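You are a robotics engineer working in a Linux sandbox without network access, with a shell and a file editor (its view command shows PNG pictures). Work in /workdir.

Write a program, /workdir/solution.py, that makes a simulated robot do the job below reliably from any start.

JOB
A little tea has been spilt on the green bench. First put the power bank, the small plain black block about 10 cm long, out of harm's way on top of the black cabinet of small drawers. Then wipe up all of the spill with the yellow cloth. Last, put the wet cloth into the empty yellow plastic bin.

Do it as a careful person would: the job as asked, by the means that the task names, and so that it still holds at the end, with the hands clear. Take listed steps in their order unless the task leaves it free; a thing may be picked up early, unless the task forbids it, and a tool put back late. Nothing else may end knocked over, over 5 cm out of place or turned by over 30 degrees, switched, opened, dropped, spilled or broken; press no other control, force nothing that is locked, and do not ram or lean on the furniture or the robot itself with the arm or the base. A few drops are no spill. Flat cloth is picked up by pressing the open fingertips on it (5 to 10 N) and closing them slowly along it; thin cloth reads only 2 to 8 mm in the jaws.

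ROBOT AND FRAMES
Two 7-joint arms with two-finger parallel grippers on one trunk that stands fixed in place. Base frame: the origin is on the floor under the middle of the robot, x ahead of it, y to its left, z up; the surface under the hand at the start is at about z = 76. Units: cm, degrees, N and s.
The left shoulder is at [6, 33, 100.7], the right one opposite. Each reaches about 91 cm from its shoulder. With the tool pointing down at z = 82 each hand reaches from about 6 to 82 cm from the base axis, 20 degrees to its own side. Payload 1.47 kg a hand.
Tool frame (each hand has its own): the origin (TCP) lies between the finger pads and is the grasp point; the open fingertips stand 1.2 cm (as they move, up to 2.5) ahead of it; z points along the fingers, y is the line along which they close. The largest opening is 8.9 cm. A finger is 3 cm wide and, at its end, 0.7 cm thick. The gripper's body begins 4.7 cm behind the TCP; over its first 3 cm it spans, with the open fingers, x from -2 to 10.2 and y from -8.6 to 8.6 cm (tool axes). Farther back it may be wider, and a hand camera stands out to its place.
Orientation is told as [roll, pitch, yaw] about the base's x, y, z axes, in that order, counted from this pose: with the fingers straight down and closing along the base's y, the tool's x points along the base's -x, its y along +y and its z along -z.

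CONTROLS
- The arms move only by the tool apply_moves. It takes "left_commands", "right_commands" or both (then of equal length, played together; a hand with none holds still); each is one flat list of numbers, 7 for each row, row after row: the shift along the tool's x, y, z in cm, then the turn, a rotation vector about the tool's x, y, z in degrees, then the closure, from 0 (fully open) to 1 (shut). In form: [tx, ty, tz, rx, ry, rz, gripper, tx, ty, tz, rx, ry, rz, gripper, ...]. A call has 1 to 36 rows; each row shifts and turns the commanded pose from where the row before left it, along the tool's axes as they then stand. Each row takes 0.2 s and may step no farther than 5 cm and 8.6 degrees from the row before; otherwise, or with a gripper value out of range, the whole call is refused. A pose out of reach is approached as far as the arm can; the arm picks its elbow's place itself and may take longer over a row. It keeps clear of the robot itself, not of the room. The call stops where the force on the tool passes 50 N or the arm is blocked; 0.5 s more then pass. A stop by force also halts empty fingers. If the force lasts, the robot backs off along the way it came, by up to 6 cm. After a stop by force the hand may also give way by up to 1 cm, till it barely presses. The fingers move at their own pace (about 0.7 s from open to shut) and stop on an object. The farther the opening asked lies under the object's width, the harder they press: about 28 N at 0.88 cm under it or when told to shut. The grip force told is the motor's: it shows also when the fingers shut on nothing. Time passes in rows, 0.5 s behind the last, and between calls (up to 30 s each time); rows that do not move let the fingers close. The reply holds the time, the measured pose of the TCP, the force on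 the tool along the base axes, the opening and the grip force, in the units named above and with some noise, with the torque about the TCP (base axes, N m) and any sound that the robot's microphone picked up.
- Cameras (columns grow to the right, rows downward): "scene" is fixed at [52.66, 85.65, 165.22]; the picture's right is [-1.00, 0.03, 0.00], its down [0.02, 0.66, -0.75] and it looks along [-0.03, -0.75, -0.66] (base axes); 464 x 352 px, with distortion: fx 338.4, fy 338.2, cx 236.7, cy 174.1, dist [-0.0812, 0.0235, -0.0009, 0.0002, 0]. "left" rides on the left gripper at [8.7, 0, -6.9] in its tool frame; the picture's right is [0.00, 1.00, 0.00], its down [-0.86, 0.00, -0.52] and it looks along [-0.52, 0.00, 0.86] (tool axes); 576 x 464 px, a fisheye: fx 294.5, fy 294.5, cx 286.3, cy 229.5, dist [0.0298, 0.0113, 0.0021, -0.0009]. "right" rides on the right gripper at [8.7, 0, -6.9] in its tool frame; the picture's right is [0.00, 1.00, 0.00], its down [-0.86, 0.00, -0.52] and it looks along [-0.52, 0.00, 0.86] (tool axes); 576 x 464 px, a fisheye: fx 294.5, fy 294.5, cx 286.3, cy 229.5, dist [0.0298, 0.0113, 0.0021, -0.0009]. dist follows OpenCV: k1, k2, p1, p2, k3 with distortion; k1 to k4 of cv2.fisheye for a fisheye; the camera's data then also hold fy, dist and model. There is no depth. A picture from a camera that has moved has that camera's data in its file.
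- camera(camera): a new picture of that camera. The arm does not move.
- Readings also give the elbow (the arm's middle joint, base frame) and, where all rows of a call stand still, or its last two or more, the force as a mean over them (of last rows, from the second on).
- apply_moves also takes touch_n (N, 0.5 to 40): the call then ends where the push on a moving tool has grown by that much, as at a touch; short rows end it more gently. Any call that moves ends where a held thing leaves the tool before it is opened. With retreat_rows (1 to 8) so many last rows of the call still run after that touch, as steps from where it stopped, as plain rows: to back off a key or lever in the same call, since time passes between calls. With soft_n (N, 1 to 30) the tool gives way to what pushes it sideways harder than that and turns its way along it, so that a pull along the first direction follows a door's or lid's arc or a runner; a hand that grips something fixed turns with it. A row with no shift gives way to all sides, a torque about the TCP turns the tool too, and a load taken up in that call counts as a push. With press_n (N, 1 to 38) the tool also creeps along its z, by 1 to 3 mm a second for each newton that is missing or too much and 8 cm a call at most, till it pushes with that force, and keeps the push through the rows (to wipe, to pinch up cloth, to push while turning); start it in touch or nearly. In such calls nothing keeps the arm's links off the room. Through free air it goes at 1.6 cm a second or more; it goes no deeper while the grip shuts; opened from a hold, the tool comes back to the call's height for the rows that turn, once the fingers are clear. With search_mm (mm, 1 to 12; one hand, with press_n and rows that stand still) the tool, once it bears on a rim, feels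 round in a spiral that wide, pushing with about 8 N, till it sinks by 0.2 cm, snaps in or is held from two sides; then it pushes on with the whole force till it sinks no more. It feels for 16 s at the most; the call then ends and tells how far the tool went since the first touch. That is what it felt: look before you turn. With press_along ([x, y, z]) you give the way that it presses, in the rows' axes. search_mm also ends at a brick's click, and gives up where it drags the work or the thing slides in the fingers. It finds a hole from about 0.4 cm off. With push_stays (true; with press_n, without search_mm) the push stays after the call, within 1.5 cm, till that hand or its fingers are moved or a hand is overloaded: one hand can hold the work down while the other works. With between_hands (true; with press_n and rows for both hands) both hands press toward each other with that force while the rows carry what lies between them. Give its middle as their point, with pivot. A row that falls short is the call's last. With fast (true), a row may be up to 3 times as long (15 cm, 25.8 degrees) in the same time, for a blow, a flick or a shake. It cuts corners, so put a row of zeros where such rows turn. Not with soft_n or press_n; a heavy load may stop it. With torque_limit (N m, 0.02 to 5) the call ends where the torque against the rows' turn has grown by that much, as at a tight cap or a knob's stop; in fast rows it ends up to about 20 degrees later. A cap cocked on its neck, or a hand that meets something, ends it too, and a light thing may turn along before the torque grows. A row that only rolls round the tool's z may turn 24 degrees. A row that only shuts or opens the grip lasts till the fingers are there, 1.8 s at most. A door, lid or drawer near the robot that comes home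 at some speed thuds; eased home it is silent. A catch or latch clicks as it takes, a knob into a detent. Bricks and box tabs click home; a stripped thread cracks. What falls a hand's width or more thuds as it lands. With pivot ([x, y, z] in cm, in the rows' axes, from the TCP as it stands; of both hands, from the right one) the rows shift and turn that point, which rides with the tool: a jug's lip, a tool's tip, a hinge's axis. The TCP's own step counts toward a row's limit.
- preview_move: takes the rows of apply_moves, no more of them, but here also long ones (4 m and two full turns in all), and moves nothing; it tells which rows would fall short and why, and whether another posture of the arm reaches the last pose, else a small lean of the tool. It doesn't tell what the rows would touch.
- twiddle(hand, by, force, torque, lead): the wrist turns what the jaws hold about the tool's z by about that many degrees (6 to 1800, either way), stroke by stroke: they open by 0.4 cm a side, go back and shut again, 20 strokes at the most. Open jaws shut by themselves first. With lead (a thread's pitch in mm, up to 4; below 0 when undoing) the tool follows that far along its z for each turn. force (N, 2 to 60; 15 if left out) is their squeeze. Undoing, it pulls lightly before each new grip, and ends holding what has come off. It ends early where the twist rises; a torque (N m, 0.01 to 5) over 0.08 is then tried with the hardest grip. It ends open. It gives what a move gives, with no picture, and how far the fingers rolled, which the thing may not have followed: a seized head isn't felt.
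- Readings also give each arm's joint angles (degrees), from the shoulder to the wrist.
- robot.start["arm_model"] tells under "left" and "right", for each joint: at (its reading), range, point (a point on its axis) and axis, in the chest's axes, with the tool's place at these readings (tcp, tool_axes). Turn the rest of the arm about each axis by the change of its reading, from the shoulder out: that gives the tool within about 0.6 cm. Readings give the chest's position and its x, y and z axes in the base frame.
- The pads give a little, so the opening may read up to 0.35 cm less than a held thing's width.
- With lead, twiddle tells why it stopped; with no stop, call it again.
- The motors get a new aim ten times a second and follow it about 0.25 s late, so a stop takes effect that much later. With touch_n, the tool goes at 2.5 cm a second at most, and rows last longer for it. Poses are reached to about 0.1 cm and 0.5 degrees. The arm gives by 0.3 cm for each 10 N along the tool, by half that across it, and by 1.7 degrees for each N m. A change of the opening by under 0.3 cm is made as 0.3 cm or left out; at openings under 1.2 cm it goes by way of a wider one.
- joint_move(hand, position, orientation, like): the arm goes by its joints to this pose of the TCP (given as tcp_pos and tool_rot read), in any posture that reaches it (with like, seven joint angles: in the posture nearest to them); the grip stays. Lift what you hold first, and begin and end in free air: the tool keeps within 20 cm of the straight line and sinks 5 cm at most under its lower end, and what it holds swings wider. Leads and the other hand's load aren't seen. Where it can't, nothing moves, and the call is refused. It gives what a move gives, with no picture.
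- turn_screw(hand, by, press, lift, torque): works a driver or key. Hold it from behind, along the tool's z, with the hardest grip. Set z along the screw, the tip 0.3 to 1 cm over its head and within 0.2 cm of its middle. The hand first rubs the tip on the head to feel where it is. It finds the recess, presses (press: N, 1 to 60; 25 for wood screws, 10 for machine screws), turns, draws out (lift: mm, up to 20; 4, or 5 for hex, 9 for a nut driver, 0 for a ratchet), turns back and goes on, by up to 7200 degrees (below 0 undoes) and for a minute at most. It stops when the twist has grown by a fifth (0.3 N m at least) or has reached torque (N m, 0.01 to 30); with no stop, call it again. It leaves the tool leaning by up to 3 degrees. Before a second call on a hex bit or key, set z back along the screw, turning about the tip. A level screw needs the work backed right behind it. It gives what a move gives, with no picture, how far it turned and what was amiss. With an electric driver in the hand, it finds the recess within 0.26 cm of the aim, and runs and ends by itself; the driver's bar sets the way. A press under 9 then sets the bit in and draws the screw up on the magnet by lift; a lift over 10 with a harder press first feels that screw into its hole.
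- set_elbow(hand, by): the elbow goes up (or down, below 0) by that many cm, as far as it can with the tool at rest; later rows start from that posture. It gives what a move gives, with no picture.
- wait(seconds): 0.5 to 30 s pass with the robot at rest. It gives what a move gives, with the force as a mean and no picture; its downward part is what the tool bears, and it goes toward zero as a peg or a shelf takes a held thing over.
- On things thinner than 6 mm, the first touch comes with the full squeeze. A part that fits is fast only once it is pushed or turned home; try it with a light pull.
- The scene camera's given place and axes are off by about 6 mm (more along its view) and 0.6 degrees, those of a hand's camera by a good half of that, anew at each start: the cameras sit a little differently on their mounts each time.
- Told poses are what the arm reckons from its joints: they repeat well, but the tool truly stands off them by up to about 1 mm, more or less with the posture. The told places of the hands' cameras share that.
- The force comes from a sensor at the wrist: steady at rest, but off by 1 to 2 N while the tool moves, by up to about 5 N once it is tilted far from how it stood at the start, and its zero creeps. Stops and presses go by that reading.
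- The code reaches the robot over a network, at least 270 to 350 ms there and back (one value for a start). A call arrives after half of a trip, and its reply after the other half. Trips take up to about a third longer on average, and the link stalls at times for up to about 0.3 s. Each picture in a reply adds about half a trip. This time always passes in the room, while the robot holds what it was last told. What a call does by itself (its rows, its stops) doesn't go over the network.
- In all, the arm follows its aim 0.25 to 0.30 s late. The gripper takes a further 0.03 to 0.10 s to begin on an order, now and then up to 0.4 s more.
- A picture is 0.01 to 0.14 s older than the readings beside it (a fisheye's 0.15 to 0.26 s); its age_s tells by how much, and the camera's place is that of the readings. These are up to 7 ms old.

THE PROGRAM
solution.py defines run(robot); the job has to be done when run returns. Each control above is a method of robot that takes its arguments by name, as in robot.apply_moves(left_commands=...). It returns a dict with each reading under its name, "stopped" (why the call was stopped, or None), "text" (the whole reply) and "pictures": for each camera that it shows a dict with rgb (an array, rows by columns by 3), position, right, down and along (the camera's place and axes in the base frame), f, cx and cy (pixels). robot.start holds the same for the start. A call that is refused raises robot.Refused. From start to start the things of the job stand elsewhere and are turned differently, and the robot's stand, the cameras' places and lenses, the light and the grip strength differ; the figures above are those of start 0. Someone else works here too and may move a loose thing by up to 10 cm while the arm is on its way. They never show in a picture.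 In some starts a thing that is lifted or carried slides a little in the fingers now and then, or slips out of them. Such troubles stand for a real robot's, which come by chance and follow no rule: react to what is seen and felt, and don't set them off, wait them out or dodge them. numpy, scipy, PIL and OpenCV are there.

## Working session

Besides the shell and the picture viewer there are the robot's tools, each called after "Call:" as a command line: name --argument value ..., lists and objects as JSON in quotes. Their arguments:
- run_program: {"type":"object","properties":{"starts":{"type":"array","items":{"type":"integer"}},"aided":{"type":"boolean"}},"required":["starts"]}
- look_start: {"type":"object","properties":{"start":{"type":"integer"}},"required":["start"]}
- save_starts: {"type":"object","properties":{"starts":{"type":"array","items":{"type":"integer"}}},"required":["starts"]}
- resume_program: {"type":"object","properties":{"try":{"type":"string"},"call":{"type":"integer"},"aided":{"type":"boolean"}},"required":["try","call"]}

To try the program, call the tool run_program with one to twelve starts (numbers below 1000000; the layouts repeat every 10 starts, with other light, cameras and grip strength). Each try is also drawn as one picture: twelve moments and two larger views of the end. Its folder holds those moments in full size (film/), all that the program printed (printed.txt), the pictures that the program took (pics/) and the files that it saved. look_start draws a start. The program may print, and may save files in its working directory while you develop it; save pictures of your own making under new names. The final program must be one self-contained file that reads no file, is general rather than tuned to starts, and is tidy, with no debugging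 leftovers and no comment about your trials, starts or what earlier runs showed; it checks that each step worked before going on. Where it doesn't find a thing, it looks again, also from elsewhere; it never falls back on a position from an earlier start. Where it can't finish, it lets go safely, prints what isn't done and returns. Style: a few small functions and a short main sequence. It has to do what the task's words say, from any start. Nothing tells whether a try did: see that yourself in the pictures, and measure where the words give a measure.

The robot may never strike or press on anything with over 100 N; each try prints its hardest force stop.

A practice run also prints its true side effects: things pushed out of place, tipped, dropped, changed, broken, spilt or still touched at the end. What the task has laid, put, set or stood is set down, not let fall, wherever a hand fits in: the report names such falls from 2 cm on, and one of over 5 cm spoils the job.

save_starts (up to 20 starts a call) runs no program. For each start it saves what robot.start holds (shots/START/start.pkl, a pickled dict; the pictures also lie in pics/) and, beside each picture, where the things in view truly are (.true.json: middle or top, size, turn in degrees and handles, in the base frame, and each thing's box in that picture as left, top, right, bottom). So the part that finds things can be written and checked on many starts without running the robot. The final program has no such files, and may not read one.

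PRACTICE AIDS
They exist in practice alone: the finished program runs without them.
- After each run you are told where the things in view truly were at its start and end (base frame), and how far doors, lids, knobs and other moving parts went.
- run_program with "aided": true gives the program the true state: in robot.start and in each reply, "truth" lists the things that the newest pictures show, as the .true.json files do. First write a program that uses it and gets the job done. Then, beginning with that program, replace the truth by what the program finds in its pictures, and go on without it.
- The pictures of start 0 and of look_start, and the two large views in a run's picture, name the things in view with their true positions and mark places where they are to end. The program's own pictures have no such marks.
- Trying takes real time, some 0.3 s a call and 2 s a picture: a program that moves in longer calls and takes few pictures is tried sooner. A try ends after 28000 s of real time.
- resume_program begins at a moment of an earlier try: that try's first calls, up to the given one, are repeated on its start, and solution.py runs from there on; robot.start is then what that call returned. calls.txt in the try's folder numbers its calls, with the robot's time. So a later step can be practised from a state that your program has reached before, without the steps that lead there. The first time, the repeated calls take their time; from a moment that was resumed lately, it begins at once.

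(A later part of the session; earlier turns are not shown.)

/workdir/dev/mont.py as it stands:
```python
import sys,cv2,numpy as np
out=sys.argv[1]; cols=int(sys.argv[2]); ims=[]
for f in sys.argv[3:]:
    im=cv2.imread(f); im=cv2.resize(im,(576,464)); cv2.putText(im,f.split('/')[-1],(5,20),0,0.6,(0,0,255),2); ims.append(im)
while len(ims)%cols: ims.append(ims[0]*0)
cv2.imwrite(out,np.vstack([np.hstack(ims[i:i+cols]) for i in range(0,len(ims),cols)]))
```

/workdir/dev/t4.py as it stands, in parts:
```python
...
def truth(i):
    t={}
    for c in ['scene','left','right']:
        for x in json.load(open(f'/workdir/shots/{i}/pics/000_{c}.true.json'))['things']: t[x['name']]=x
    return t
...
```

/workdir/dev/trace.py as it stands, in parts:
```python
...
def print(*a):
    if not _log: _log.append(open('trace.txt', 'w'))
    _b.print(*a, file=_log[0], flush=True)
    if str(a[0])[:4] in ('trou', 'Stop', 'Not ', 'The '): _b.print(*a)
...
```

```bash
cd /workdir; sed -n 330,660p dev/main.py
```

```text
        if box.size[0] < 18 and np.median(view.gold[blob]) > 0.52 and share(view.green, ring) > 0.8:
            return box
    return None


def find_spill(view):
    """The map of the largest olive patch that lies on the open bench."""
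    for blob in blobs(view.olive > 0.1, 3):
        if share(view.green, np.abs(distance_to(blob) - 2.0) < 1.0) > 0.7 and np.median(view.olive[blob]) > 0.13:
            return blob
    return None


# ---------------------------------------------------------------- hands

class Hand:
    """One arm. Its yaw is kept unwrapped, so that a turn goes the way that the wrist allows."""

    def __init__(self, robot, name):
        self.robot, self.name = robot, name
        self.side = 1 if name == "left" else -1
        self.shoulder = np.array([6.0, 33.0 * self.side, 100.7])
        self.rest = Pose(32, 46 * self.side, 120, 90 * self.side, 0)
        self.closure = 0.0
        self.load, self.taken_at = NO_LOAD, None
        self.read(robot.start)

    @property
    def loaded(self):
        return len(self.load) > 0

    def read(self, reply):
        self.roll, pitch, yaw = reply[self.name + "_tool_rot"]
        self.pose = self.unwound(Pose(*reply[self.name + "_tcp_pos"], yaw, pitch))
        self.opening = reply[self.name + "_opening"]

    def bearing(self, place):
        return np.degrees(np.arctan2(place[1] - self.shoulder[1], place[0] - self.shoulder[0]))

    def unwound(self, pose):
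        """The same pose, with its yaw as near as can be to the middle of the wrist's range."""
        middle = self.bearing(pose) + 168 * self.side
        return pose._replace(yaw=middle + wrap(pose.yaw - middle))

    def wrist(self, pose):
        """The two ends of the wrist link, which stands off the tool's axis toward the shoulder."""
        axis = tool_axes(pose.yaw, pose.pitch)[:, 2]
        outward = pose[:3] - self.shoulder
        outward -= axis * (outward @ axis)
        flange = pose[:3] - 24.7 * axis
        return np.array([flange, flange - 7.6 * outward / np.linalg.norm(outward)])

    def slack(self, pose):
        """How much farther the arm could stretch at this pose."""
        return ARM_LENGTH - np.linalg.norm(self.wrist(pose)[1] - self.shoulder)

    def reaches(self, pose):
        return self.slack(pose) >= 0 and abs(pose.yaw - self.bearing(pose) - 168 * self.side) < 162

    def gate(self, pose):
        """The high pose from which the hand swings down to a stooping one, and back."""
        bearing = self.bearing(pose)
        return self.unwound(Pose(*(self.shoulder[:2] + 52 * heading(bearing)), CABINET_TOP + 7.5, bearing + 180, 35))

    def send(self, rows, **options):
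        """Play rows of shift, turn and closure. Returns True if they were stopped."""
        for first in range(0, len(rows), 36):
            commands = [float(value) for row in rows[first:first + 36] for value in row]
            reply = self.robot.apply_moves(**{self.name + "_commands": commands}, **options)
            self.read(reply)
            if reply["stopped"]:
                return True
        return False

    def rows_along(self, goals, step):
        """Rows that lead through the goals, easing in and out on each leg."""
        poses = [np.array([*self.pose, self.roll])]
        for goal in goals:
            start, change = poses[-1], np.array([*goal, 0]) - poses[-1]
            count = int(max(np.linalg.norm(change[:3]) / step, np.linalg.norm(change[3:]) / 5.5)) + 1
            poses += [start + change * t * t * (3 - 2 * t) for t in np.arange(1, count + 1) / count]
        rows = []
        for a, b in zip(poses, poses[1:]):
            inverse = tool_axes(*a[3:]).T
            turn = Rotation.from_matrix(inverse @ tool_axes(*b[3:])).as_rotvec(degrees=True)
            rows.append([*(inverse @ (b[:3] - a[:3])), *turn, self.closure])
        return rows

    def still(self, count):
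        return [[0] * 6 + [self.closure]] * count

    def check(self, goal):
        """Make sure that the hand is at the goal and has kept its load."""
        if self.loaded and self.opening < SHUT:
            raise Trouble(f"the {self.name} hand has lost its load")
        if not is_near(self.pose, goal, 1.0, 3):
            raise Trouble(f"the {self.name} hand did not get to {np.round(goal, 1)}")

    def move(self, *goals, step=3.0):
        """Go through free air in straight lines."""
        self.send(self.rows_along(goals, step) + self.still(2))
        self.check(goals[-1])

    def swing(self, goal):
        """Go by the joints, to the posture with the elbow on top. Unlike rows, this never turns the wrist over."""
        bearing = self.side * self.bearing(goal)
        posture = [-bearing, 0, 0, 128, 0, 0, self.side * goal.yaw - bearing - 180]
        try:
            self.read(self.robot.joint_move(hand=self.name, position=list(goal[:3]),
                                            orientation=[0, goal.pitch, wrap(goal.yaw)], like=posture))
        except self.robot.Refused as refusal:
            raise Trouble(refusal) from None
        self.check(goal)

    def feel(self, goal, force, step=0.5):
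        """Go slowly toward the goal. Returns True if something was touched on the way."""
        return self.send(self.rows_along([goal], step) + self.still(2), touch_n=force)

    def grip(self, opening, rows=4, **options):
        closures = np.linspace(1 - self.opening / WIDE_OPEN, 1 - opening / WIDE_OPEN, rows + 1)[1:].clip(0, 1)
        self.closure = closures[-1]
        return self.send([[0] * 6 + [closure] for closure in closures] + self.still(3), **options)

    def release(self, opening, rows=4):
        self.grip(opening, rows)
        self.load = NO_LOAD

    def draw_back(self):
        """Come up off the bench, and take note if the fingers have shut on nothing."""
        self.feel(self.pose._replace(z=max(self.pose.z + 1, BENCH + 11)), force=10, step=1.0)
        if self.opening < SHUT:
            self.load = NO_LOAD

    def view(self, reply, hide_load=True):
        parts = finger_parts(self.opening) + ([self.load] if self.loaded and hide_load else [])
        return View(reply["pictures"][self.name], [to_base(self.pose, part) for part in parts])

    def look(self, hide_load=True):
        return self.view(self.robot.camera(camera=self.name), hide_load)


# ---------------------------------------------------------------- the room

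class Room:
    """What stands on the bench, and how the hands get round it."""

    def __init__(self, hands):
        self.hands = hands
        self.cabinet = self.bin = self.bank = self.cloth = self.spill = None
        self.clutter = self.litter = np.full(SHAPE, 100.0)
        self.wetted = np.zeros(SHAPE, bool)

    def note(self, view):
        """Take what this view shows of the things of the job."""
        self.cabinet = self.cabinet or find_cabinet(view)
        self.bin = find_bin(view) or self.bin
        self.bank = self.cabinet and find_bank(view, self.cabinet) or self.bank
        self.cloth = self.bin and find_cloth(view, self.bin) or self.cloth
        self.spill = find_spill(view) if self.spill is None else self.spill

    def chart(self, views):
        """Map the distance to all else on the bench: clutter stands up, litter includes cords and the bench's edge."""
        seen, green, cords, bench = (np.any([getattr(v, name) for v in views], 0) for name in ("seen", "green", "cords", "bench"))
        things = np.all([~v.seen | v.shadow(self.cabinet, 2) | v.shadow(self.bin, 2) | v.shadow(self.bank, 2) for v in views], 0)
        other = seen & bench & ~green & ~things
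        flat = filled(corners(self.cloth, 2)) | (distance_to(self.spill) < 1)
        edges = np.any([v.shadow(box, 1.2) for v in views for box in (self.cabinet, self.bin, self.bank)], 0)
        self.clutter = distance_to(without_lines(other & ~flat & (distance_to(~bench) > 2), 2.6))
        self.litter = distance_to(sum(blobs(cords & ~edges & ~flat, 0.3), (other | ~seen) & ~flat | ~bench))

    def gap(self, points):
        """The least distance from any of the points to the cabinet, the bin's walls or the clutter."""
        if not (self.cabinet and self.bin):
            return points[:, 2].min() - CABINET_TOP
        length, depth, height = CABINET_SIZE
        boxes = [self.cabinet._replace(size=(length, depth + 2 * HANDLE_DEPTH, height)), *bin_walls(self.bin)]
        clutter = np.maximum(value_at(self.clutter, points), points[:, 2] - CLUTTER_TOP)
        return min(clutter.min(), *(box_distance(box, points).min() for box in boxes))

    def clearance(self, hand, pose, opening=None, load=None):
        """The room that a hand, its wrist and its load have at a pose; below 0 also where it is out of reach."""
        if not hand.reaches(pose):
            return -10.0
        body = hand_points(round(hand.opening if opening is None else opening, 1))
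        points = to_base(pose, np.vstack([body, hand.load if load is None else load]))
        return min(self.gap(points), self.gap(hand.wrist(pose)) - 5.5)

    def way(self, hand, goal):
        """The stops of the first way to the goal that keeps clear of everything, else of the clearest."""
        def least_room(stops):
            stops = np.array([hand.pose, *stops])
            return min(self.clearance(hand, Pose(*(a + (b - a) * t)))
                       for a, b in zip(stops, stops[1:]) for t in np.linspace(0, 1, 13)[1:])

        start, ways = hand.pose, [[goal]]
        for height, back in product((0, 96, 106, 116), (0, 10, 20)):
            z = max(start.z, goal.z, height)
            over = [p._replace(x=max(p.x - back, min(p.x, 45)), z=z) for p in (start, goal)]
            ways += [[*over, goal], [over[0]._replace(z=start.z), *over, over[1]._replace(z=goal.z), goal]]
        enough = min(4.0, self.clearance(hand, start) - 0.3, self.clearance(hand, goal) - 0.3)
        way = next((w for w in ways if least_room(w) >= max(enough, 0.3)), None) or max(ways, key=least_room)
        if least_room(way) < 0:
            raise Trouble(f"no clear way for the {hand.name} hand to {np.round(goal, 1)}")
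        return way

    def travel(self, hand, goal):
        """Go to the goal round all that stands about, and through the gates where the hand stoops."""
        if is_near(hand.pose, goal, 5, 20):
            return hand.move(goal)
        if stoops(hand.pose):
            hand.swing(hand.gate(hand.pose))
        if stoops(goal):
            hand.move(*self.way(hand, hand.gate(goal)))
            hand.swing(hand.gate(goal))
            return hand.swing(goal)
        return hand.move(*self.way(hand, goal))

    def over_bench(self, pose):
        return value_at(self.litter, np.array(pose)) > 3

    def make_way_for(self, hand):
        for other in self.hands:
            if other is not hand:
                self.park(other)

    def park(self, hand):
        if apart(hand.pose, hand.rest) > 2:
            self.travel(hand, hand.rest)

    def search(self, hand, finder, what):
        """Look for a thing from where the hand is, then from elsewhere."""
        for pose in [None, *(pose for pose in lookouts(hand) if self.over_bench(pose) or not hand.loaded)]:
            if pose:
                self.travel(hand, pose)
            view = hand.look()
            self.bin = find_bin(view) or self.bin
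            found = finder(view)
            if found is not None:
                return found
        raise Trouble(f"{what} is nowhere to be seen")

    def approach(self, hand, what, last_seen, finder, planner):
        """Look from above, come near and look again, until the thing stays put. Returns it and the pose to take it in."""
        self.make_way_for(hand)
        self.travel(hand, min(lookouts(hand)[:4], key=lambda pose: apart(pose, last_seen)))
        pose = None
        for _ in range(6):
            thing = self.search(hand, finder, what)
            before, pose = pose, best(planner(thing), "take " + what)
            self.travel(hand, raised(pose, 8))
            if before and is_near(before, pose, 2.5, 20):
                return thing, pose
        raise Trouble(f"{what} does not stay in one place")


def lookouts(hand):
    """High poses from which a hand's camera looks over the bench."""
    places = ((50, 18, 180, 35), (36, 14, 180, 20), (52, 0, 180, 35), (54, 34, 180, 35), (40, 20, 270, 10), (40, 4, 90, 10),
              (48, -14, 180, 25))
    return [hand.unwound(Pose(x, y * hand.side, 118, yaw * hand.side, pitch)) for x, y, yaw, pitch in places]


def best(plans, what):
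    plan = max(plans, key=lambda p: p.score, default=None)
    if plan is None:
        raise Trouble(f"there is no room to {what}")
    return plan.pose


def survey(robot, room):
    """Find all the things of the job, looking from more places until none is missing."""
    views = [hand.view(robot.start) for hand in room.hands]
    for hand, other in (room.hands, room.hands[::-1]):
        other.move(other.rest)
        for pose in lookouts(hand):
            hand.move(pose)
            views.append(hand.look())
            room.cabinet = room.cabinet or find_cabinet(views[-1])
            for view in views:
                room.note(view)
            if all(thing is not None for thing in (room.cabinet, room.bin, room.bank, room.cloth, room.spill)):
                return room.chart(views)
    raise Trouble("not all the things of the job can be seen")


# ---------------------------------------------------------------- the power bank

def grasp_pose(hand, bank, yaw, pitch, slide=0.0, gap=0.25, floor=BENCH):
    """The pose that holds the bank by its long sides, with the fingertips that gap above its underside."""
    tilt = np.radians(pitch)
    x, y = bank[:2] + heading(yaw) * (slide + 0.65 * np.sin(tilt))
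    z = floor + gap + tip_reach(BANK_SIZE[1]) * np.cos(tilt) + 1.5 * abs(np.sin(tilt))
    return hand.unwound(Pose(x, y, z, yaw, pitch))


def held_bank(pose, bank):
    return (corners(bank) - pose[:3]) @ tool_axes(pose.yaw, pose.pitch)


def drawn_back(pose):
    """The pose from which the leaning hand sees all of what it has set down."""
    return Pose(*(pose[:2] + 3 * heading(pose.yaw)), pose.z + 4.5, pose.yaw, pose.pitch)


def cabinet_places(room, hand):
    """Poses in which this hand can set the bank down; a small lean and the top's middle are best."""
    cabinet = room.cabinet
    outward = wrap(cabinet.yaw + 90, 180)
    for lean, along, nearer in product((52, 55, 58), range(-14, 15), (0.2, 0.9, 1.6)):
        spot = cabinet[:2] + heading(cabinet.yaw) * along - heading(outward) * nearer
        yaw = outward + np.clip(wrap(hand.bearing(spot) - outward), -15, 15)
        pose = grasp_pose(hand, Box(*spot, yaw, BANK_SIZE), yaw + 180, lean, floor=CABINET_TOP)
        if hand.slack(raised(pose, 3.5)) > 0.3:
            yield Plan(-lean / 3 - (along / 9) ** 2 - nearer, pose)


def floor_space(room, bank):
    """How far the bank and the fingers beside it are from anything that lies on the bench."""
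    points = to_base(Pose(bank.x, bank.y, BENCH, bank.yaw, 0), block((-4, 4), (-4, 4), (0, 0)))
    flat = (room.cloth, outline(room.spill))
    return min(value_at(room.litter, points).min(), *(box_distance(box, points).min() for box in flat))


def leaning_grasps(room, hand, bank, lean):
    """Grasps from which the bank can go straight on to the cabinet."""
    bearing = hand.bearing(bank)
    for yaw in (bank.yaw, bank.yaw + 180):
        if abs(wrap(yaw - 180 - bearing)) < 20 and abs(bearing) < 35 and 52 < apart(bank, hand.shoulder) < 70:
            pose = grasp_pose(hand, bank, yaw, lean)
            load, halfway = held_bank(pose, bank), Pose(*np.mean([pose, hand.gate(pose)], 0))
            gap = min(floor_space(room, bank), *(room.clearance(hand, p, BANK_OPENING, load) for p in (pose, halfway)))
```

```bash
cd /workdir; sed -n 660,1000p dev/main.py
```

```text
            gap = min(floor_space(room, bank), *(room.clearance(hand, p, BANK_OPENING, load) for p in (pose, halfway)))
            if gap > 2.5:
                yield Plan(gap, pose)


def steep_grasps(room, hand, bank):
    """Grasps from above, with the fingertips high enough to pass over a cord."""
    for flip, pitch, slide in product((0, 180), (0, -15, 15, 30), (0, -1, 1, -2, 2)):
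        pose = grasp_pose(hand, bank, bank.yaw + flip, pitch, slide, gap=0.7)
        gap = min(room.clearance(hand, raised(pose, by), BANK_OPENING) for by in (0, 8))
        if gap > 0.3:
            yield Plan(min(gap, 3.5) - abs(pitch) / 60 - 0.3 * abs(slide) - abs(pose.yaw - hand.pose.yaw) / 1000, pose)


def resting_places(room, hand, lean):
    """Poses that lay the held bank on bare bench, pointing the way that the leaning hand needs."""
    offset = in_frame_of(room.bank._replace(yaw=hand.pose.yaw), np.array(hand.pose))
    for x, y in product(range(50, 74, 2), range(-40, 42, 2)):
        spot = Box(x, y, hand.bearing((x, y)), BANK_SIZE)
        if floor_space(room, spot) < 3.5 or not 56 < apart(spot, hand.shoulder) < 66:
            continue
        for grasp, flip in product(leaning_grasps(room, hand, spot, lean), (0, 180)):
            yaw = spot.yaw + flip
            pose = hand.unwound(Pose(*(spot[:2] + heading(yaw) * offset[0]), hand.pose.z, yaw, hand.pose.pitch))
            gap = min(grasp.score, *(room.clearance(hand, raised(pose, by), BANK_OPENING) for by in (0, 8)))
            if gap > 3.5:
                yield Plan(min(gap, 6) - apart(spot, room.bank) / 30 - abs(pose.yaw - hand.pose.yaw) / 300, pose)


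def take_bank(room, hand, lean):
    """Grip the bank with the leaning hand if it lies right for that, else from above."""
    def sighting(view):
        return find_bank(view, room.cabinet)

    def grasps(bank):
        return list(leaning_grasps(room, hand, bank, lean)) or steep_grasps(room, hand, bank)

    put_back(room, hand)
    hand.release(BANK_OPENING, rows=1)
    room.bank, pose = room.approach(hand, "the power bank", room.bank, sighting, grasps)
    hand.move(raised(pose, 3.5))
    blocked = hand.feel(pose, force=6)
    now = None if blocked else sighting(hand.look())
    if blocked or now and apart(now, room.bank) > 1.5:
        raise Trouble("the power bank is not between the fingers")
    hand.grip(4.0)
    hand.grip(0.0, rows=1)
    if abs(hand.opening - BANK_SIZE[1]) > 0.6:
        hand.release(BANK_OPENING)
        raise Trouble("the fingers did not close on the power bank")
    hand.load, hand.taken_at = held_bank(hand.pose, room.bank), hand.pose


def set_down(hand, pose):
    """Lower what is held until it rests at about that pose, let go and rise."""
    if not hand.feel(raised(pose, -1.5), force=5, step=0.3):
        raise Trouble("nothing bears what the hand sets down")
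    hand.release(BANK_OPENING)
    hand.move(raised(hand.pose, 2.5), step=1.5)


def put_back(room, hand):
    """Set down what the hand may still hold, where it came from."""
    if hand.loaded:
        room.travel(hand, raised(hand.taken_at, 5))
        set_down(hand, hand.taken_at)
        hand.draw_back()


def turn_bank(room, hand, lean):
    """Lay the held bank where and how the leaning hand can take it."""
    pose = best(resting_places(room, hand, lean), "lay the power bank down")
    hand.move(raised(hand.pose, 5), step=1.5)
    room.travel(hand, raised(pose, 5))
    room.bank = room.bank._replace(x=pose.x, y=pose.y)
    hand.move(raised(pose, 1.5))
    set_down(hand, pose)
    hand.draw_back()


def lay_bank_on_cabinet(hand, place):
    """Carry the bank up over the free bench, then low in over the cabinet, and set it down."""
    hand.move(raised(hand.pose, 5), step=1.5)
    hand.swing(hand.gate(hand.pose))
    hand.move(raised(place, 3.5))
    set_down(hand, place)


def cabinet_place(room, hand):
    return best(cabinet_places(room, hand), "reach the cabinet's top")


def put_bank_away(room, hand):
    place = cabinet_place(room, hand)
    for _ in range(3):
        take_bank(room, hand, place.pitch)
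        if stoops(hand.pose):
            return lay_bank_on_cabinet(hand, place)
        turn_bank(room, hand, place.pitch)
    raise Trouble("the power bank cannot be laid so that the leaning hand takes it")


def bank_is_on_cabinet(room, hand):
    if hand.loaded or hand.pose.z < CABINET_TOP:
        return False
    room.travel(hand, drawn_back(cabinet_place(room, hand)))
    return outline_on_top(hand.look(), room.cabinet) > 0.7


# ---------------------------------------------------------------- the cloth

def bin_poses(room, hand):
    """Poses with the shut hand lengthwise in the bin and its fingertips just above the floor."""
    for flip, shift, pitch in product((0, 180), (1.7, 0.5, 3.0), (0, 12, -12)):
        yaw = room.bin.yaw + flip
        pose = hand.unwound(Pose(*(room.bin[:2] + heading(yaw) * shift), BENCH + 4.2, yaw, pitch))
        gap = min(room.clearance(hand, raised(pose, by), 1.0, HELD_CLOTH) for by in (0, 8, 16))
        if gap > 0.3:
            yield Plan(min(gap, 1.7) - abs(pitch) / 50 - abs(shift - 1.7) / 10 - abs(pose.yaw - hand.pose.yaw) / 2000, pose)


def pinches(room, hand, cloth):
    """Poses that set the open fingertips on the cloth, square to its edges where there is room."""
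    oblong = cloth.size[0] - cloth.size[1]
    for turn in range(0, 360, 15):
        pose = hand.unwound(Pose(cloth.x, cloth.y, BENCH + 1.6, cloth.yaw + turn, 0))
        gap = min(room.clearance(hand, raised(pose, by), WIDE_OPEN) for by in (0, 10))
        effort = abs(wrap(turn, 90)) / 30 + oblong * abs(wrap(turn, 180)) / 300 + abs(pose.yaw - hand.pose.yaw) / 1000
        if gap > 0.5:
            yield Plan(min(gap, 4) - effort, pose)


def take_cloth(room, hand):
    """Press the open fingertips on the cloth and shut them slowly."""
    hand.release(WIDE_OPEN, rows=1)
    room.cloth, pose = room.approach(hand, "the cloth", room.cloth, lambda view: find_cloth(view, room.bin),
                                     lambda cloth: pinches(room, hand, cloth))
    hand.move(raised(pose, 3))
    hand.feel(raised(pose, -1.5), force=4, step=0.3)
    hand.send(hand.still(5), press_n=7)
    for _ in range(6):
        if not hand.grip(0.0, rows=int(2.7 * hand.opening) + 1, press_n=7):
            break
    if not SHUT < hand.opening < 3.0:
        hand.release(WIDE_OPEN)
        raise Trouble("the fingers did not catch the cloth")
    hand.load, hand.taken_at = HELD_CLOTH, hand.pose
    hand.move(raised(hand.pose, 8), step=1.5)


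def wiping_paths(room, hand):
    """Zigzags that drag the cloth broadside over the wet area, in lanes narrower than a fingertip."""
    for yaw in range(-105, 106, 15):
        extent = in_frame_of(Box(0, 0, yaw, None), GRID[room.spill])
        low, high = extent.min(0) - [1.0, 3.5], extent.max(0) + [1.0, 3.5]
        lanes = np.linspace(low[0], high[0], int((high[0] - low[0]) / 1.6) + 2)
        ends = [(a, b) for i, a in enumerate(lanes) for b in (low[1], high[1])[::(-1) ** i]]
        path = [Pose(*(heading(yaw) * a + heading(yaw + 90) * b), BENCH + 3.0, yaw, 0) for a, b in ends]
        path = [p._replace(yaw=hand.unwound(path[0]).yaw) for p in path]
        gap = min(room.clearance(hand, p) for p in path[:2] + path[-2:])
        space = min(value_at(room.litter, to_base(p, HELD_CLOTH)).min() for p in path)
        if gap > 0.5:
            yield Plan(min(gap, 4) + min(space, 2) - len(lanes) / 4 - abs(path[0].yaw - hand.pose.yaw) / 300, path)


def wipe_spill(room, hand):
    """One round of strokes, there and back."""
    if not hand.loaded:
        take_cloth(room, hand)
    path = best(wiping_paths(room, hand), "wipe")
    room.wetted |= distance_to(filled(np.array(path)) | room.spill) < 4
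    room.travel(hand, raised(path[0], 4))
    hand.feel(raised(path[0], -1.5), force=3, step=0.4)
    hand.send(hand.still(3), press_n=6)
    for goal in path[1:] + path[-2::-1]:
        if hand.opening > SHUT:
            hand.send(hand.rows_along([goal._replace(z=hand.pose.z)], step=1.0), press_n=6)
    hand.move(raised(hand.pose, 8), step=2.0)


def spill_is_gone(room, hand):
    """Look down past the cloth at all that it has passed over. Drops that are left become the spill."""
    if not hand.loaded or not room.wetted.any():
        return False
    middle, yaw = GRID[room.wetted].mean(0), hand.pose.yaw
    drops, checked = np.zeros(SHAPE, bool), np.zeros(SHAPE, bool)
    poses = [Pose(*(middle + heading(yaw) * ahead), BENCH + 23, yaw, 0) for ahead in (13, 4, 21, -4)]
    for pose in sorted(poses, key=lambda pose: not room.over_bench(pose)):
        if share(checked, room.wetted) < 0.95 and room.clearance(hand, pose) > 2:
            room.travel(hand, pose)
            view = hand.look()
            drops = sum(blobs((view.olive > 0.07) & room.wetted, 0.12), drops)
            checked |= view.seen
    if drops.any():
        room.spill = drops
    return not drops.any() and share(checked, room.wetted) >= 0.95


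def look_into_bin(room, hand):
    """Hover over the bin, following it until it is where the plan has it. Returns the view from there."""
    for _ in range(5):
        pose = best(bin_poses(room, hand), "reach into the bin")
        room.travel(hand, Pose(*room.bin[:2], BENCH + 23, pose.yaw, 0))
        view, before = hand.look(hide_load=False), room.bin
        room.bin = fit_bin(view, [before]) or room.search(hand, lambda other: fit_bin(other, [room.bin]), "the bin")
        if apart(room.bin, hand.pose) < 2 and abs(wrap(room.bin.yaw - before.yaw)) < 6 and hand.pose.z < BENCH + 24:
            return view
    raise Trouble("the bin does not stay in one place")


def put_cloth_in_bin(room, hand):
    if not hand.loaded:
        take_cloth(room, hand)
    look_into_bin(room, hand)
    pose = best(bin_poses(room, hand), "reach into the bin")
    hand.move(raised(pose, 16))
    hand.feel(raised(pose, -1.5), force=4, step=0.6)
    if hand.pose.z > pose.z + 2:
        hand.move(raised(pose, 17))
        raise Trouble("the hand met something on its way into the bin")
    hand.release(3.2, rows=8)
    hand.move(raised(hand.pose, 6), step=0.6)
    hand.move(raised(pose, 17), step=1.5)


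def cloth_is_in_bin(room, hand):
    if hand.loaded:
        return False
    view = look_into_bin(room, hand)
    return folds_in_bin(view, room.bin) > 6 and not find_cloth(view, room.bin)


# ---------------------------------------------------------------- the job

def bank_hand(room):
    """The nearer of the hands that reach the cabinet's top."""
    return min(room.hands, key=lambda hand: (not any(cabinet_places(room, hand)), apart(room.bank, hand.shoulder)))


def cloth_hand(room):
    """The hand that best reaches the cloth, the spill and the bin."""
    places = (room.cloth, room.bin, GRID[room.spill].mean(0))
    return min(room.hands, key=lambda hand: max(apart(place, hand.shoulder) for place in places))


def attempt(action, room, hand):
    try:
        return action(room, hand)
    except Trouble as trouble:
        print("trouble:", trouble)
        hand.draw_back()
        return None


def persist(step, is_done, room, hand, tries=10):
    """Repeat a step until it is seen to have worked."""
    for _ in range(tries):
        attempt(step, room, hand)
        if attempt(is_done, room, hand):
            return
    raise Trouble(f"{tries} tries were not enough")


def run(robot):
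    hands = [Hand(robot, "left"), Hand(robot, "right")]
    to_do = ["put the power bank on the cabinet", "wipe up the spill", "put the cloth in the bin"]
    room = Room(hands)
    try:
        survey(robot, room)
        persist(put_bank_away, bank_is_on_cabinet, room, bank_hand(room))
        to_do.pop(0)
        hand = cloth_hand(room)
        persist(wipe_spill, spill_is_gone, room, hand)
        to_do.pop(0)
        persist(put_cloth_in_bin, cloth_is_in_bin, room, hand)
        to_do.pop(0)
    except (Trouble, robot.Refused) as trouble:
        print("Stopped:", trouble)
    for hand in hands:
        with suppress(Trouble, robot.Refused):
            put_back(room, hand)
            room.park(hand)
    print("Not done: " + "; ".join(to_do) if to_do else "The job is done.")
```

```bash
cd /workdir; ls runs | tail -20; cat dev/off.py; cat dev/ed.py; cat dev/t4.py | head -40; cat dev/t8.py; cat dev/trace.py; nproc
```

```text
011_start0
012_start1
012_start3
012_start5
012_start7
013_start11
013_start12
013_start13
013_start15
014_start15
015_start11
016_start11
017_start11
018_start20
018_start22
018_start24
018_start25
018_start26
018_start28
018_start29
"""offline helpers"""
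import sys, numpy as np, cv2, json
sys.path.insert(0,'/workdir/dev')
import main as M
from vis import load
def pose_of(pic):
    r,d,a=(np.array(pic[k]) for k in('right','down','along'))
    # tool axes from camera axes
    C=np.array([[0,1,0],[-0.857,0,-0.515],[-0.515,0,0.857]])  # rows: cam axes in tool
    R=np.array([r,d,a]).T@C
    tcp=pic['position']-R@np.array([8.7,0,-6.9])
    return tcp,R
def view(path,opening=7.8,load_=None):
    pic=load(path); tcp,R=pose_of(pic)
    parts=M.finger_parts(opening)+([load_] if load_ is not None else [])
    return M.View(pic,[p@R.T+tcp for p in parts]),pic
def show(v,boxes=(),out='/tmp/v.png'):
    im=np.zeros((*M.SHAPE,3),np.uint8)
    im[v.seen]=(90,90,160); im[v.green]=(0,130,0); im[v.yellow]=(0,220,220); im[v.grey]=(128,128,128); im[v.olive>0.1]=(255,0,255)
    for b in boxes:
        if b is None: continue
        s=v.shadow(b); cs,_=cv2.findContours(np.uint8(s),0,1); cv2.drawContours(im,cs,-1,(255,255,255),1)
    im=im[::-1,::-1]
    if out: cv2.imwrite(out,im)
    return im
class Ed:
    def __init__(s,path='/workdir/dev/main.py'): s.path=path; s.t=open(path).read()
    def rep(s,a,b):
        assert s.t.count(a)==1,(s.t.count(a),a)
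        s.t=s.t.replace(a,b)
    def between(s,a,b,new):
        i=s.t.index(a); j=s.t.index(b,i+1); s.t=s.t[:i]+new+s.t[j:]
    def save(s): open(s.path,'w').write(s.t)
from off import *
import pickle,time
def truth(i):
    t={}
    for c in ['scene','left','right']:
        for x in json.load(open(f'/workdir/shots/{i}/pics/000_{c}.true.json'))['things']: t[x['name']]=x
    return t
def views(i):
    s=pickle.load(open(f'/workdir/shots/{i}/start.pkl','rb'))
    return [M.View(s['pictures'][h],[p@M.tool_axes(0,0).T+s[h+'_tcp_pos'] for p in M.finger_parts(8.9)]) for h in('left','right')]
if __name__=='__main__':
  for i in range(20):
    t=truth(i)['parts bin']; out=[]
    for v in views(i):
        t0=time.time(); b=M.find_bin(v); dt=time.time()-t0
        out.append('None %.1fs'%dt if b is None else '%5.2f %5.2f %6.1f seen %.2f y %.2f %.1fs'%(b.x-t['centre'][0],b.y-t['centre'][1],M.wrap(b.yaw-t['yaw']+90),M.share(v.seen,v.bin_shadow(b)),M.share(v.yellow,v.bin_shadow(b)&v.seen),dt))
    print(i,t['centre'],t['yaw'],' | '.join(out))
  v,p=view('../runs/008_start0/pics/030_left.png'); print(M.find_bin(v))
from t4 import *
from multiprocessing import Pool
def one(i):
    t=truth(i); c=t['parts cabinet top']; c=c.get('top') or c['centre']; cab=M.Box(c[0],c[1],90,M.CABINET_SIZE); b=t['power bank']; out=[]
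    for v in views(i):
        f=M.find_bank(v,cab); out.append('None' if f is None else '%.1f/%.0f'%(M.apart(f,b['centre']),M.wrap(f.yaw-b['yaw'],180)))
        s=M.find_spill(v); out.append('-' if s is None else 's%.0f'%(s.sum()*.04))
    return '%d: %s'%(i,' '.join(out))
if __name__=='__main__':
    r=Pool(4).map(one,range(60))
    for k in range(10): print(' | '.join(r[k::10]))


# ---- development tracing
import builtins as _b
_log = []
def print(*a):
    if not _log: _log.append(open('trace.txt', 'w'))
    _b.print(*a, file=_log[0], flush=True)
    if str(a[0])[:4] in ('trou', 'Stop', 'Not ', 'The '): _b.print(*a)
def _fmt(v):
    if isinstance(v, Box): return 'Box(%.2f %.2f %.1f %s)' % (v.x, v.y, v.yaw, np.round(v.size, 1) if v.size[2] == 0 else '')
    if isinstance(v, Pose): return 'Pose(%.2f %.2f %.2f %.1f %.1f)' % tuple(v)
    if isinstance(v, list): return '%d x %s' % (len(v), _fmt(v[0]))
    if isinstance(v, np.ndarray) and v.shape == SHAPE: return 'map(%.2f cm2 at %s)' % (v.sum() * CELL ** 2, np.round(GRID[v].mean(0), 1) if v.any() else '')
    return str(v)
def _wrap(name):
    f = globals()[name]
    def g(*a, **k):
        r = f(*a, **k); print('  ', name, [x for x in a if isinstance(x, str)] or '', '->', _fmt(r)); return r
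    globals()[name] = g
for _n in 'find_cabinet find_bin fit_bin find_bank find_cloth find_spill best outline_on_top folds_in_bin spill_is_gone'.split(): _wrap(_n)
_run = run
def run(robot):
    am, cam = robot.apply_moves, robot.camera
    count = [0]
    if len(robot.start.get('pictures', {})) < 2:
        robot.start = dict(robot.wait(seconds=0.5), pictures={h: cam(camera=h)['pictures'][h] for h in ('left', 'right')})
    class Proxy:
        start, Refused = robot.start, robot.Refused
        def apply_moves(self, **k):
            r = am(**k); count[0] += 1; h = 'left' if 'left_commands' in k else 'right'
            print('%d t%.0f %s n%d %s' % (count[0], r['time_s'], h[0], len(k[h + '_commands']) // 7, {a: b for a, b in k.items() if 'comm' not in a} or ''), r[h + '_tcp_pos'], r[h + '_tool_rot'], 'o', r[h + '_opening'], 'F', r[h + '_wrist_force'], 'j', [int(j) for j in r[h + '_joint angles']], (r['stopped'] or '').split('): ')[-1][:40], [l for l in r['text'].split('\n') if any(w in l for w in ('sound', 'short', 'heard'))] or '')
            return r
        def joint_move(self, **k):
            count[0] += 1; h = k['hand']
            try: r = robot.joint_move(**k)
            except robot.Refused as e: print(count[0], 'REFUSED', k, e); raise
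            print('%d t%.0f %s J' % (count[0], r['time_s'], h[0]), r[h + '_tcp_pos'], r[h + '_tool_rot'], 'o', r[h + '_opening'], 'F', r[h + '_wrist_force'], 'j', [int(j) for j in r[h + '_joint angles']], (r['stopped'] or '').split('): ')[-1][:40], [l for l in r['text'].split('\n') if any(w in l for w in ('sound', 'short', 'heard'))] or '')
            return r
        def camera(self, **k):
            r = cam(**k); count[0] += 1
            print(count[0], 'camera', k['camera'], [(t['name'][:10], t['centre'], t.get('yaw')) for t in r.get('truth', []) if t['name'] in ('power bank', 'parts bin', 'microfibre cloth')] or ''); return r
        def __getattr__(self, n):
            f = getattr(robot, n)
            def g(**k):
                count[0] += 1; print(count[0], n, k); return f(**k)
            return g
    _run(Proxy())
2
```

```bash
cd /workdir; ls runs/018_start28 runs/018_start28/pics | head -60; cat runs/018_start28/printed.txt | head -30; head -60 runs/018_start28/trace.txt | cut -c1-220
```

```text
runs/018_start28:
calls.txt
film
film.png
pics
printed.txt
solution.py
trace.txt

runs/018_start28/pics:
000_left.json
000_left.png
000_right.json
000_right.png
000_scene.json
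000_scene.png
004_left.json
004_left.png
008_left.json
008_left.png
012_left.json
012_left.png
016_left.json
016_left.png
020_left.json
020_left.png
024_left.json
024_left.png
028_left.json
028_left.png
032_left.json
032_left.png
036_left.json
036_left.png
040_left.json
040_left.png
044_left.json
044_left.png
048_left.json
048_left.png
052_left.json
052_left.png
056_left.json
056_left.png
060_left.json
060_left.png
064_left.json
064_left.png
068_left.json
068_left.png
072_left.json
072_left.png
076_left.json
076_left.png
079_left.json
079_left.png
083_left.json
083_left.png
trouble: there is no room to take the power bank
trouble: there is no room to take the power bank
trouble: there is no room to take the power bank
trouble: there is no room to take the power bank
trouble: there is no room to take the power bank
trouble: there is no room to take the power bank
trouble: there is no room to take the power bank
trouble: there is no room to take the power bank
trouble: there is no room to take the power bank
trouble: there is no room to take the power bank
Stopped: 10 tries were not enough
Not done: put the power bank on the cabinet; wipe up the spill; put the cloth in the bin
1 t5 r n19  [32.01, -46.03, 119.94] [-0.1, 0.0, -90.0] o 8.89 F [0.0, 0.0, 0.2] j [17, -34, -24, 104, -14, 107, -97]  
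2 t13 l n36  [49.99, 18.04, 117.96] [0.1, 35.1, 179.9] o 8.89 F [0.1, 0.4, 0.2] j [10, -26, 10, 120, -9, 52, 25]  
3 camera left 
   find_cabinet  -> Box(83.57 -1.65 89.8 )
   fit_bin  -> None
   fit_bin  -> None
   find_bin  -> None
   find_bank  -> None
   find_spill  -> map(24.88 cm2 at [34.9 15. ])
   fit_bin  -> Box(60.74 -14.44 269.4 )
   find_bin  -> Box(60.74 -14.44 269.4 )
   find_bank  -> None
   find_cloth  -> Box(34.90 -2.00 90.0 [12.8 12.2  0. ])
   fit_bin  -> Box(60.67 -14.65 270.0 )
   find_bin  -> Box(60.67 -14.65 270.0 )
   find_bank  -> Box(69.16 24.87 150.0 )
   find_cloth  -> None
   best ["reach the cabinet's top"] -> Pose(82.88 -1.51 108.82 164.8 52.0)
4 t18 l n4  [49.99, 18.03, 117.96] [0.1, 35.1, 179.9] o 7.8 F [-0.1, 0.3, 0.3] j [10, -26, 10, 120, -9, 52, 25]  
5 t20 l n8  [53.96, 34.03, 118.05] [0.1, 35.1, -179.7] o 7.8 F [-0.2, 0.2, -0.4] j [8, -24, -8, 120, -4, 49, 2]  
6 camera left 
   fit_bin  -> Box(60.66 -14.86 268.7 )
   find_bin  -> Box(60.66 -14.86 268.7 )
   find_bank  -> Box(98.91 62.22 90.0 )
trouble: there is no room to take the power bank
7 t23 l n4 {'touch_n': 10} [53.96, 34.06, 119.04] [0.1, 35.1, -179.7] o 7.8 F [0.1, 0.1, -0.4] j [8, -24, -8, 118, -4, 51, 2]  
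   best ["reach the cabinet's top"] -> Pose(82.88 -1.51 108.82 164.8 52.0)
8 t27 l n17  [80.03, -0.77, 113.17] [-0.3, 51.7, 164.6] o 7.8 F [-0.1, 0.2, 0.1] j [23, 39, 4, 59, -20, 31, 22]  
9 camera left 
   outline_on_top  -> 0.44012383
   best ["reach the cabinet's top"] -> Pose(82.88 -1.51 108.82 164.8 52.0)
10 t30 l n4  [80.02, -0.76, 113.18] [-0.3, 51.7, 164.6] o 7.8 F [0.0, 0.0, 0.0] j [23, 39, 4, 59, -20, 31, 22]  
11 t34 l n17  [53.94, 34.03, 117.89] [-0.1, 35.3, 179.8] o 7.8 F [-0.3, 0.4, -0.2] j [7, -24, -7, 120, -3, 48, 1]  
12 camera left 
   fit_bin  -> Box(60.65 -14.82 268.7 )
   find_bin  -> Box(60.65 -14.82 268.7 )
   find_bank  -> Box(98.87 62.13 90.0 )
trouble: there is no room to take the power bank
13 t37 l n4 {'touch_n': 10} [53.93, 34.04, 118.88] [-0.1, 35.3, 179.8] o 7.8 F [-0.2, 0.3, -0.1] j [7, -24, -6, 118, -3, 50, 1]  
   best ["reach the cabinet's top"] -> Pose(82.88 -1.51 108.82 164.8 52.0)
14 t41 l n17  [80.07, -0.72, 113.38] [0.6, 52.0, 165.6] o 7.8 F [0.1, 0.2, -0.2] j [22, 38, 5, 59, -21, 31, 23]  
15 camera left 
   outline_on_top  -> 0.42792284
   best ["reach the cabinet's top"] -> Pose(82.88 -1.51 108.82 164.8 52.0)
16 t44 l n4  [80.07, -0.72, 113.38] [0.6, 52.0, 165.6] o 7.8 F [-0.1, 0.4, -0.4] j [22, 38, 5, 59, -21, 31, 23]  
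17 t48 l n17  [54.08, 34.06, 118.1] [-0.2, 35.2, 179.8] o 7.8 F [0.1, 0.2, -0.1] j [7, -24, -7, 119, -4, 49, 1]  
18 camera left 
   fit_bin  -> Box(60.67 -14.81 268.7 )
   find_bin  -> Box(60.67 -14.81 268.7 )
   find_bank  -> Box(98.87 62.20 94.7 )
trouble: there is no room to take the power bank
19 t51 l n4 {'touch_n': 10} [54.11, 34.05, 119.09] [0.2, 34.9, 180.0] o 7.8 F [0.4, 0.1, -0.2] j [7, -23, -7, 117, -3, 51, 1]  
   best ["reach the cabinet's top"] -> Pose(82.88 -1.51 108.82 164.8 52.0)
20 t55 l n17  [79.91, -0.81, 113.32] [-0.2, 51.9, 164.7] o 7.8 F [-0.2, 0.2, -0.2] j [23, 38, 4, 59, -21, 31, 22]  
21 camera left 
   outline_on_top  -> 0.44745868
   best ["reach the cabinet's top"] -> Pose(82.88 -1.51 108.82 164.8 52.0)
22 t58 l n4  [79.9, -0.82, 113.31] [-0.1, 51.9, 164.7] o 7.8 F [0.1, 0.3, 0.1] j [23, 38, 4, 59, -21, 31, 22]  
23 t62 l n17  [54.04, 34.07, 117.9] [-0.1, 35.2, 179.8] o 7.8 F [0.3, -0.1, -0.4] j [6, -24, -6, 120, -3, 48, 1]  
24 camera left 
```

```bash
cd /workdir/dev; cat > t9.py <<'E'
from t4 import *
for i in range(10):
    t=truth(i)
    print(i,'; '.join('%s %s'%(k,[round(c) for c in (v.get('centre') or v.get('top'))[:2]]) for k,v in t.items()))
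for k,v in truth(0).items(): print(k,{a:b for a,b in v.items() if a not in('box','name')})
E
python3 t9.py
```

```text
0 power bank [54, 35]; parts cabinet top [84, 3]; microfibre cloth [34, 3]; parts bin [61, -2]
1 power bank [48, 16]; parts cabinet top [84, -2]; microfibre cloth [34, -2]; parts bin [59, -16]
2 power bank [48, 19]; parts cabinet top [84, -2]; microfibre cloth [34, -2]; parts bin [57, -17]
3 power bank [72, 16]; parts cabinet top [84, -7]; microfibre cloth [34, -7]; parts bin [54, -20]
4 power bank [55, 20]; parts cabinet top [84, -7]; microfibre cloth [34, -7]; parts bin [60, -18]
5 power bank [44, 32]; parts cabinet top [88, 3]; microfibre cloth [39, 3]; parts bin [64, -10]
6 power bank [55, 26]; parts cabinet top [84, -7]; microfibre cloth [34, -7]; parts bin [55, 2]
7 power bank [57, 10]; parts cabinet top [88, -7]; microfibre cloth [39, -7]; parts bin [60, -18]
8 power bank [69, 25]; parts cabinet top [84, -2]; microfibre cloth [34, -2]; parts bin [60, -14]
9 power bank [51, 12]; parts cabinet top [84, 3]; microfibre cloth [34, 3]; parts bin [60, -5]
power bank {'centre': [53.7, 35.0, 77.1], 'size': [9.5, 5.0, 2.2], 'yaw': 107.0, 'tilt': 0, 'foot_top_z': [76.0, 78.2]}
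parts cabinet top {'top': [83.5, 3.0, 106.0], 'size': [38.8, 14.8], 'yaw': -90.0}
microfibre cloth {'centre': [34.4, 2.7, 76.3], 'corners': [[40.1, 8.2, 76.3], [28.5, 9.0, 76.5], [28.4, -2.6, 76.5], [39.9, -3.5, 76.3]], 'top_z': 76.5, 'own_corners': [[28.5, 9.0, 76.5], [28.4, -2.6, 76.5], [39.9, -3.5, 76.3], [40.1, 8.2, 76.3]], 'lies_open': 1.0}
parts bin {'centre': [60.7, -2.5, 82.2], 'size': [15.0, 23.5, 12.5], 'yaw': 38.0, 'tilt': 0, 'foot_top_z': [76.0, 88.5], 'handles': [[67.8, -11.5, 82.5]]}
```

```bash
cd /workdir; python3 dev/mont.py /tmp/m.png 2 shots/0/pics/000_scene.png shots/2/pics/000_scene.png shots/6/pics/000_scene.png shots/8/pics/000_scene.png; ls -la /tmp/m.png
```

```text
-rw-r--r-- 1 agent agent 1401130 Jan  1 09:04 /tmp/m.png
```

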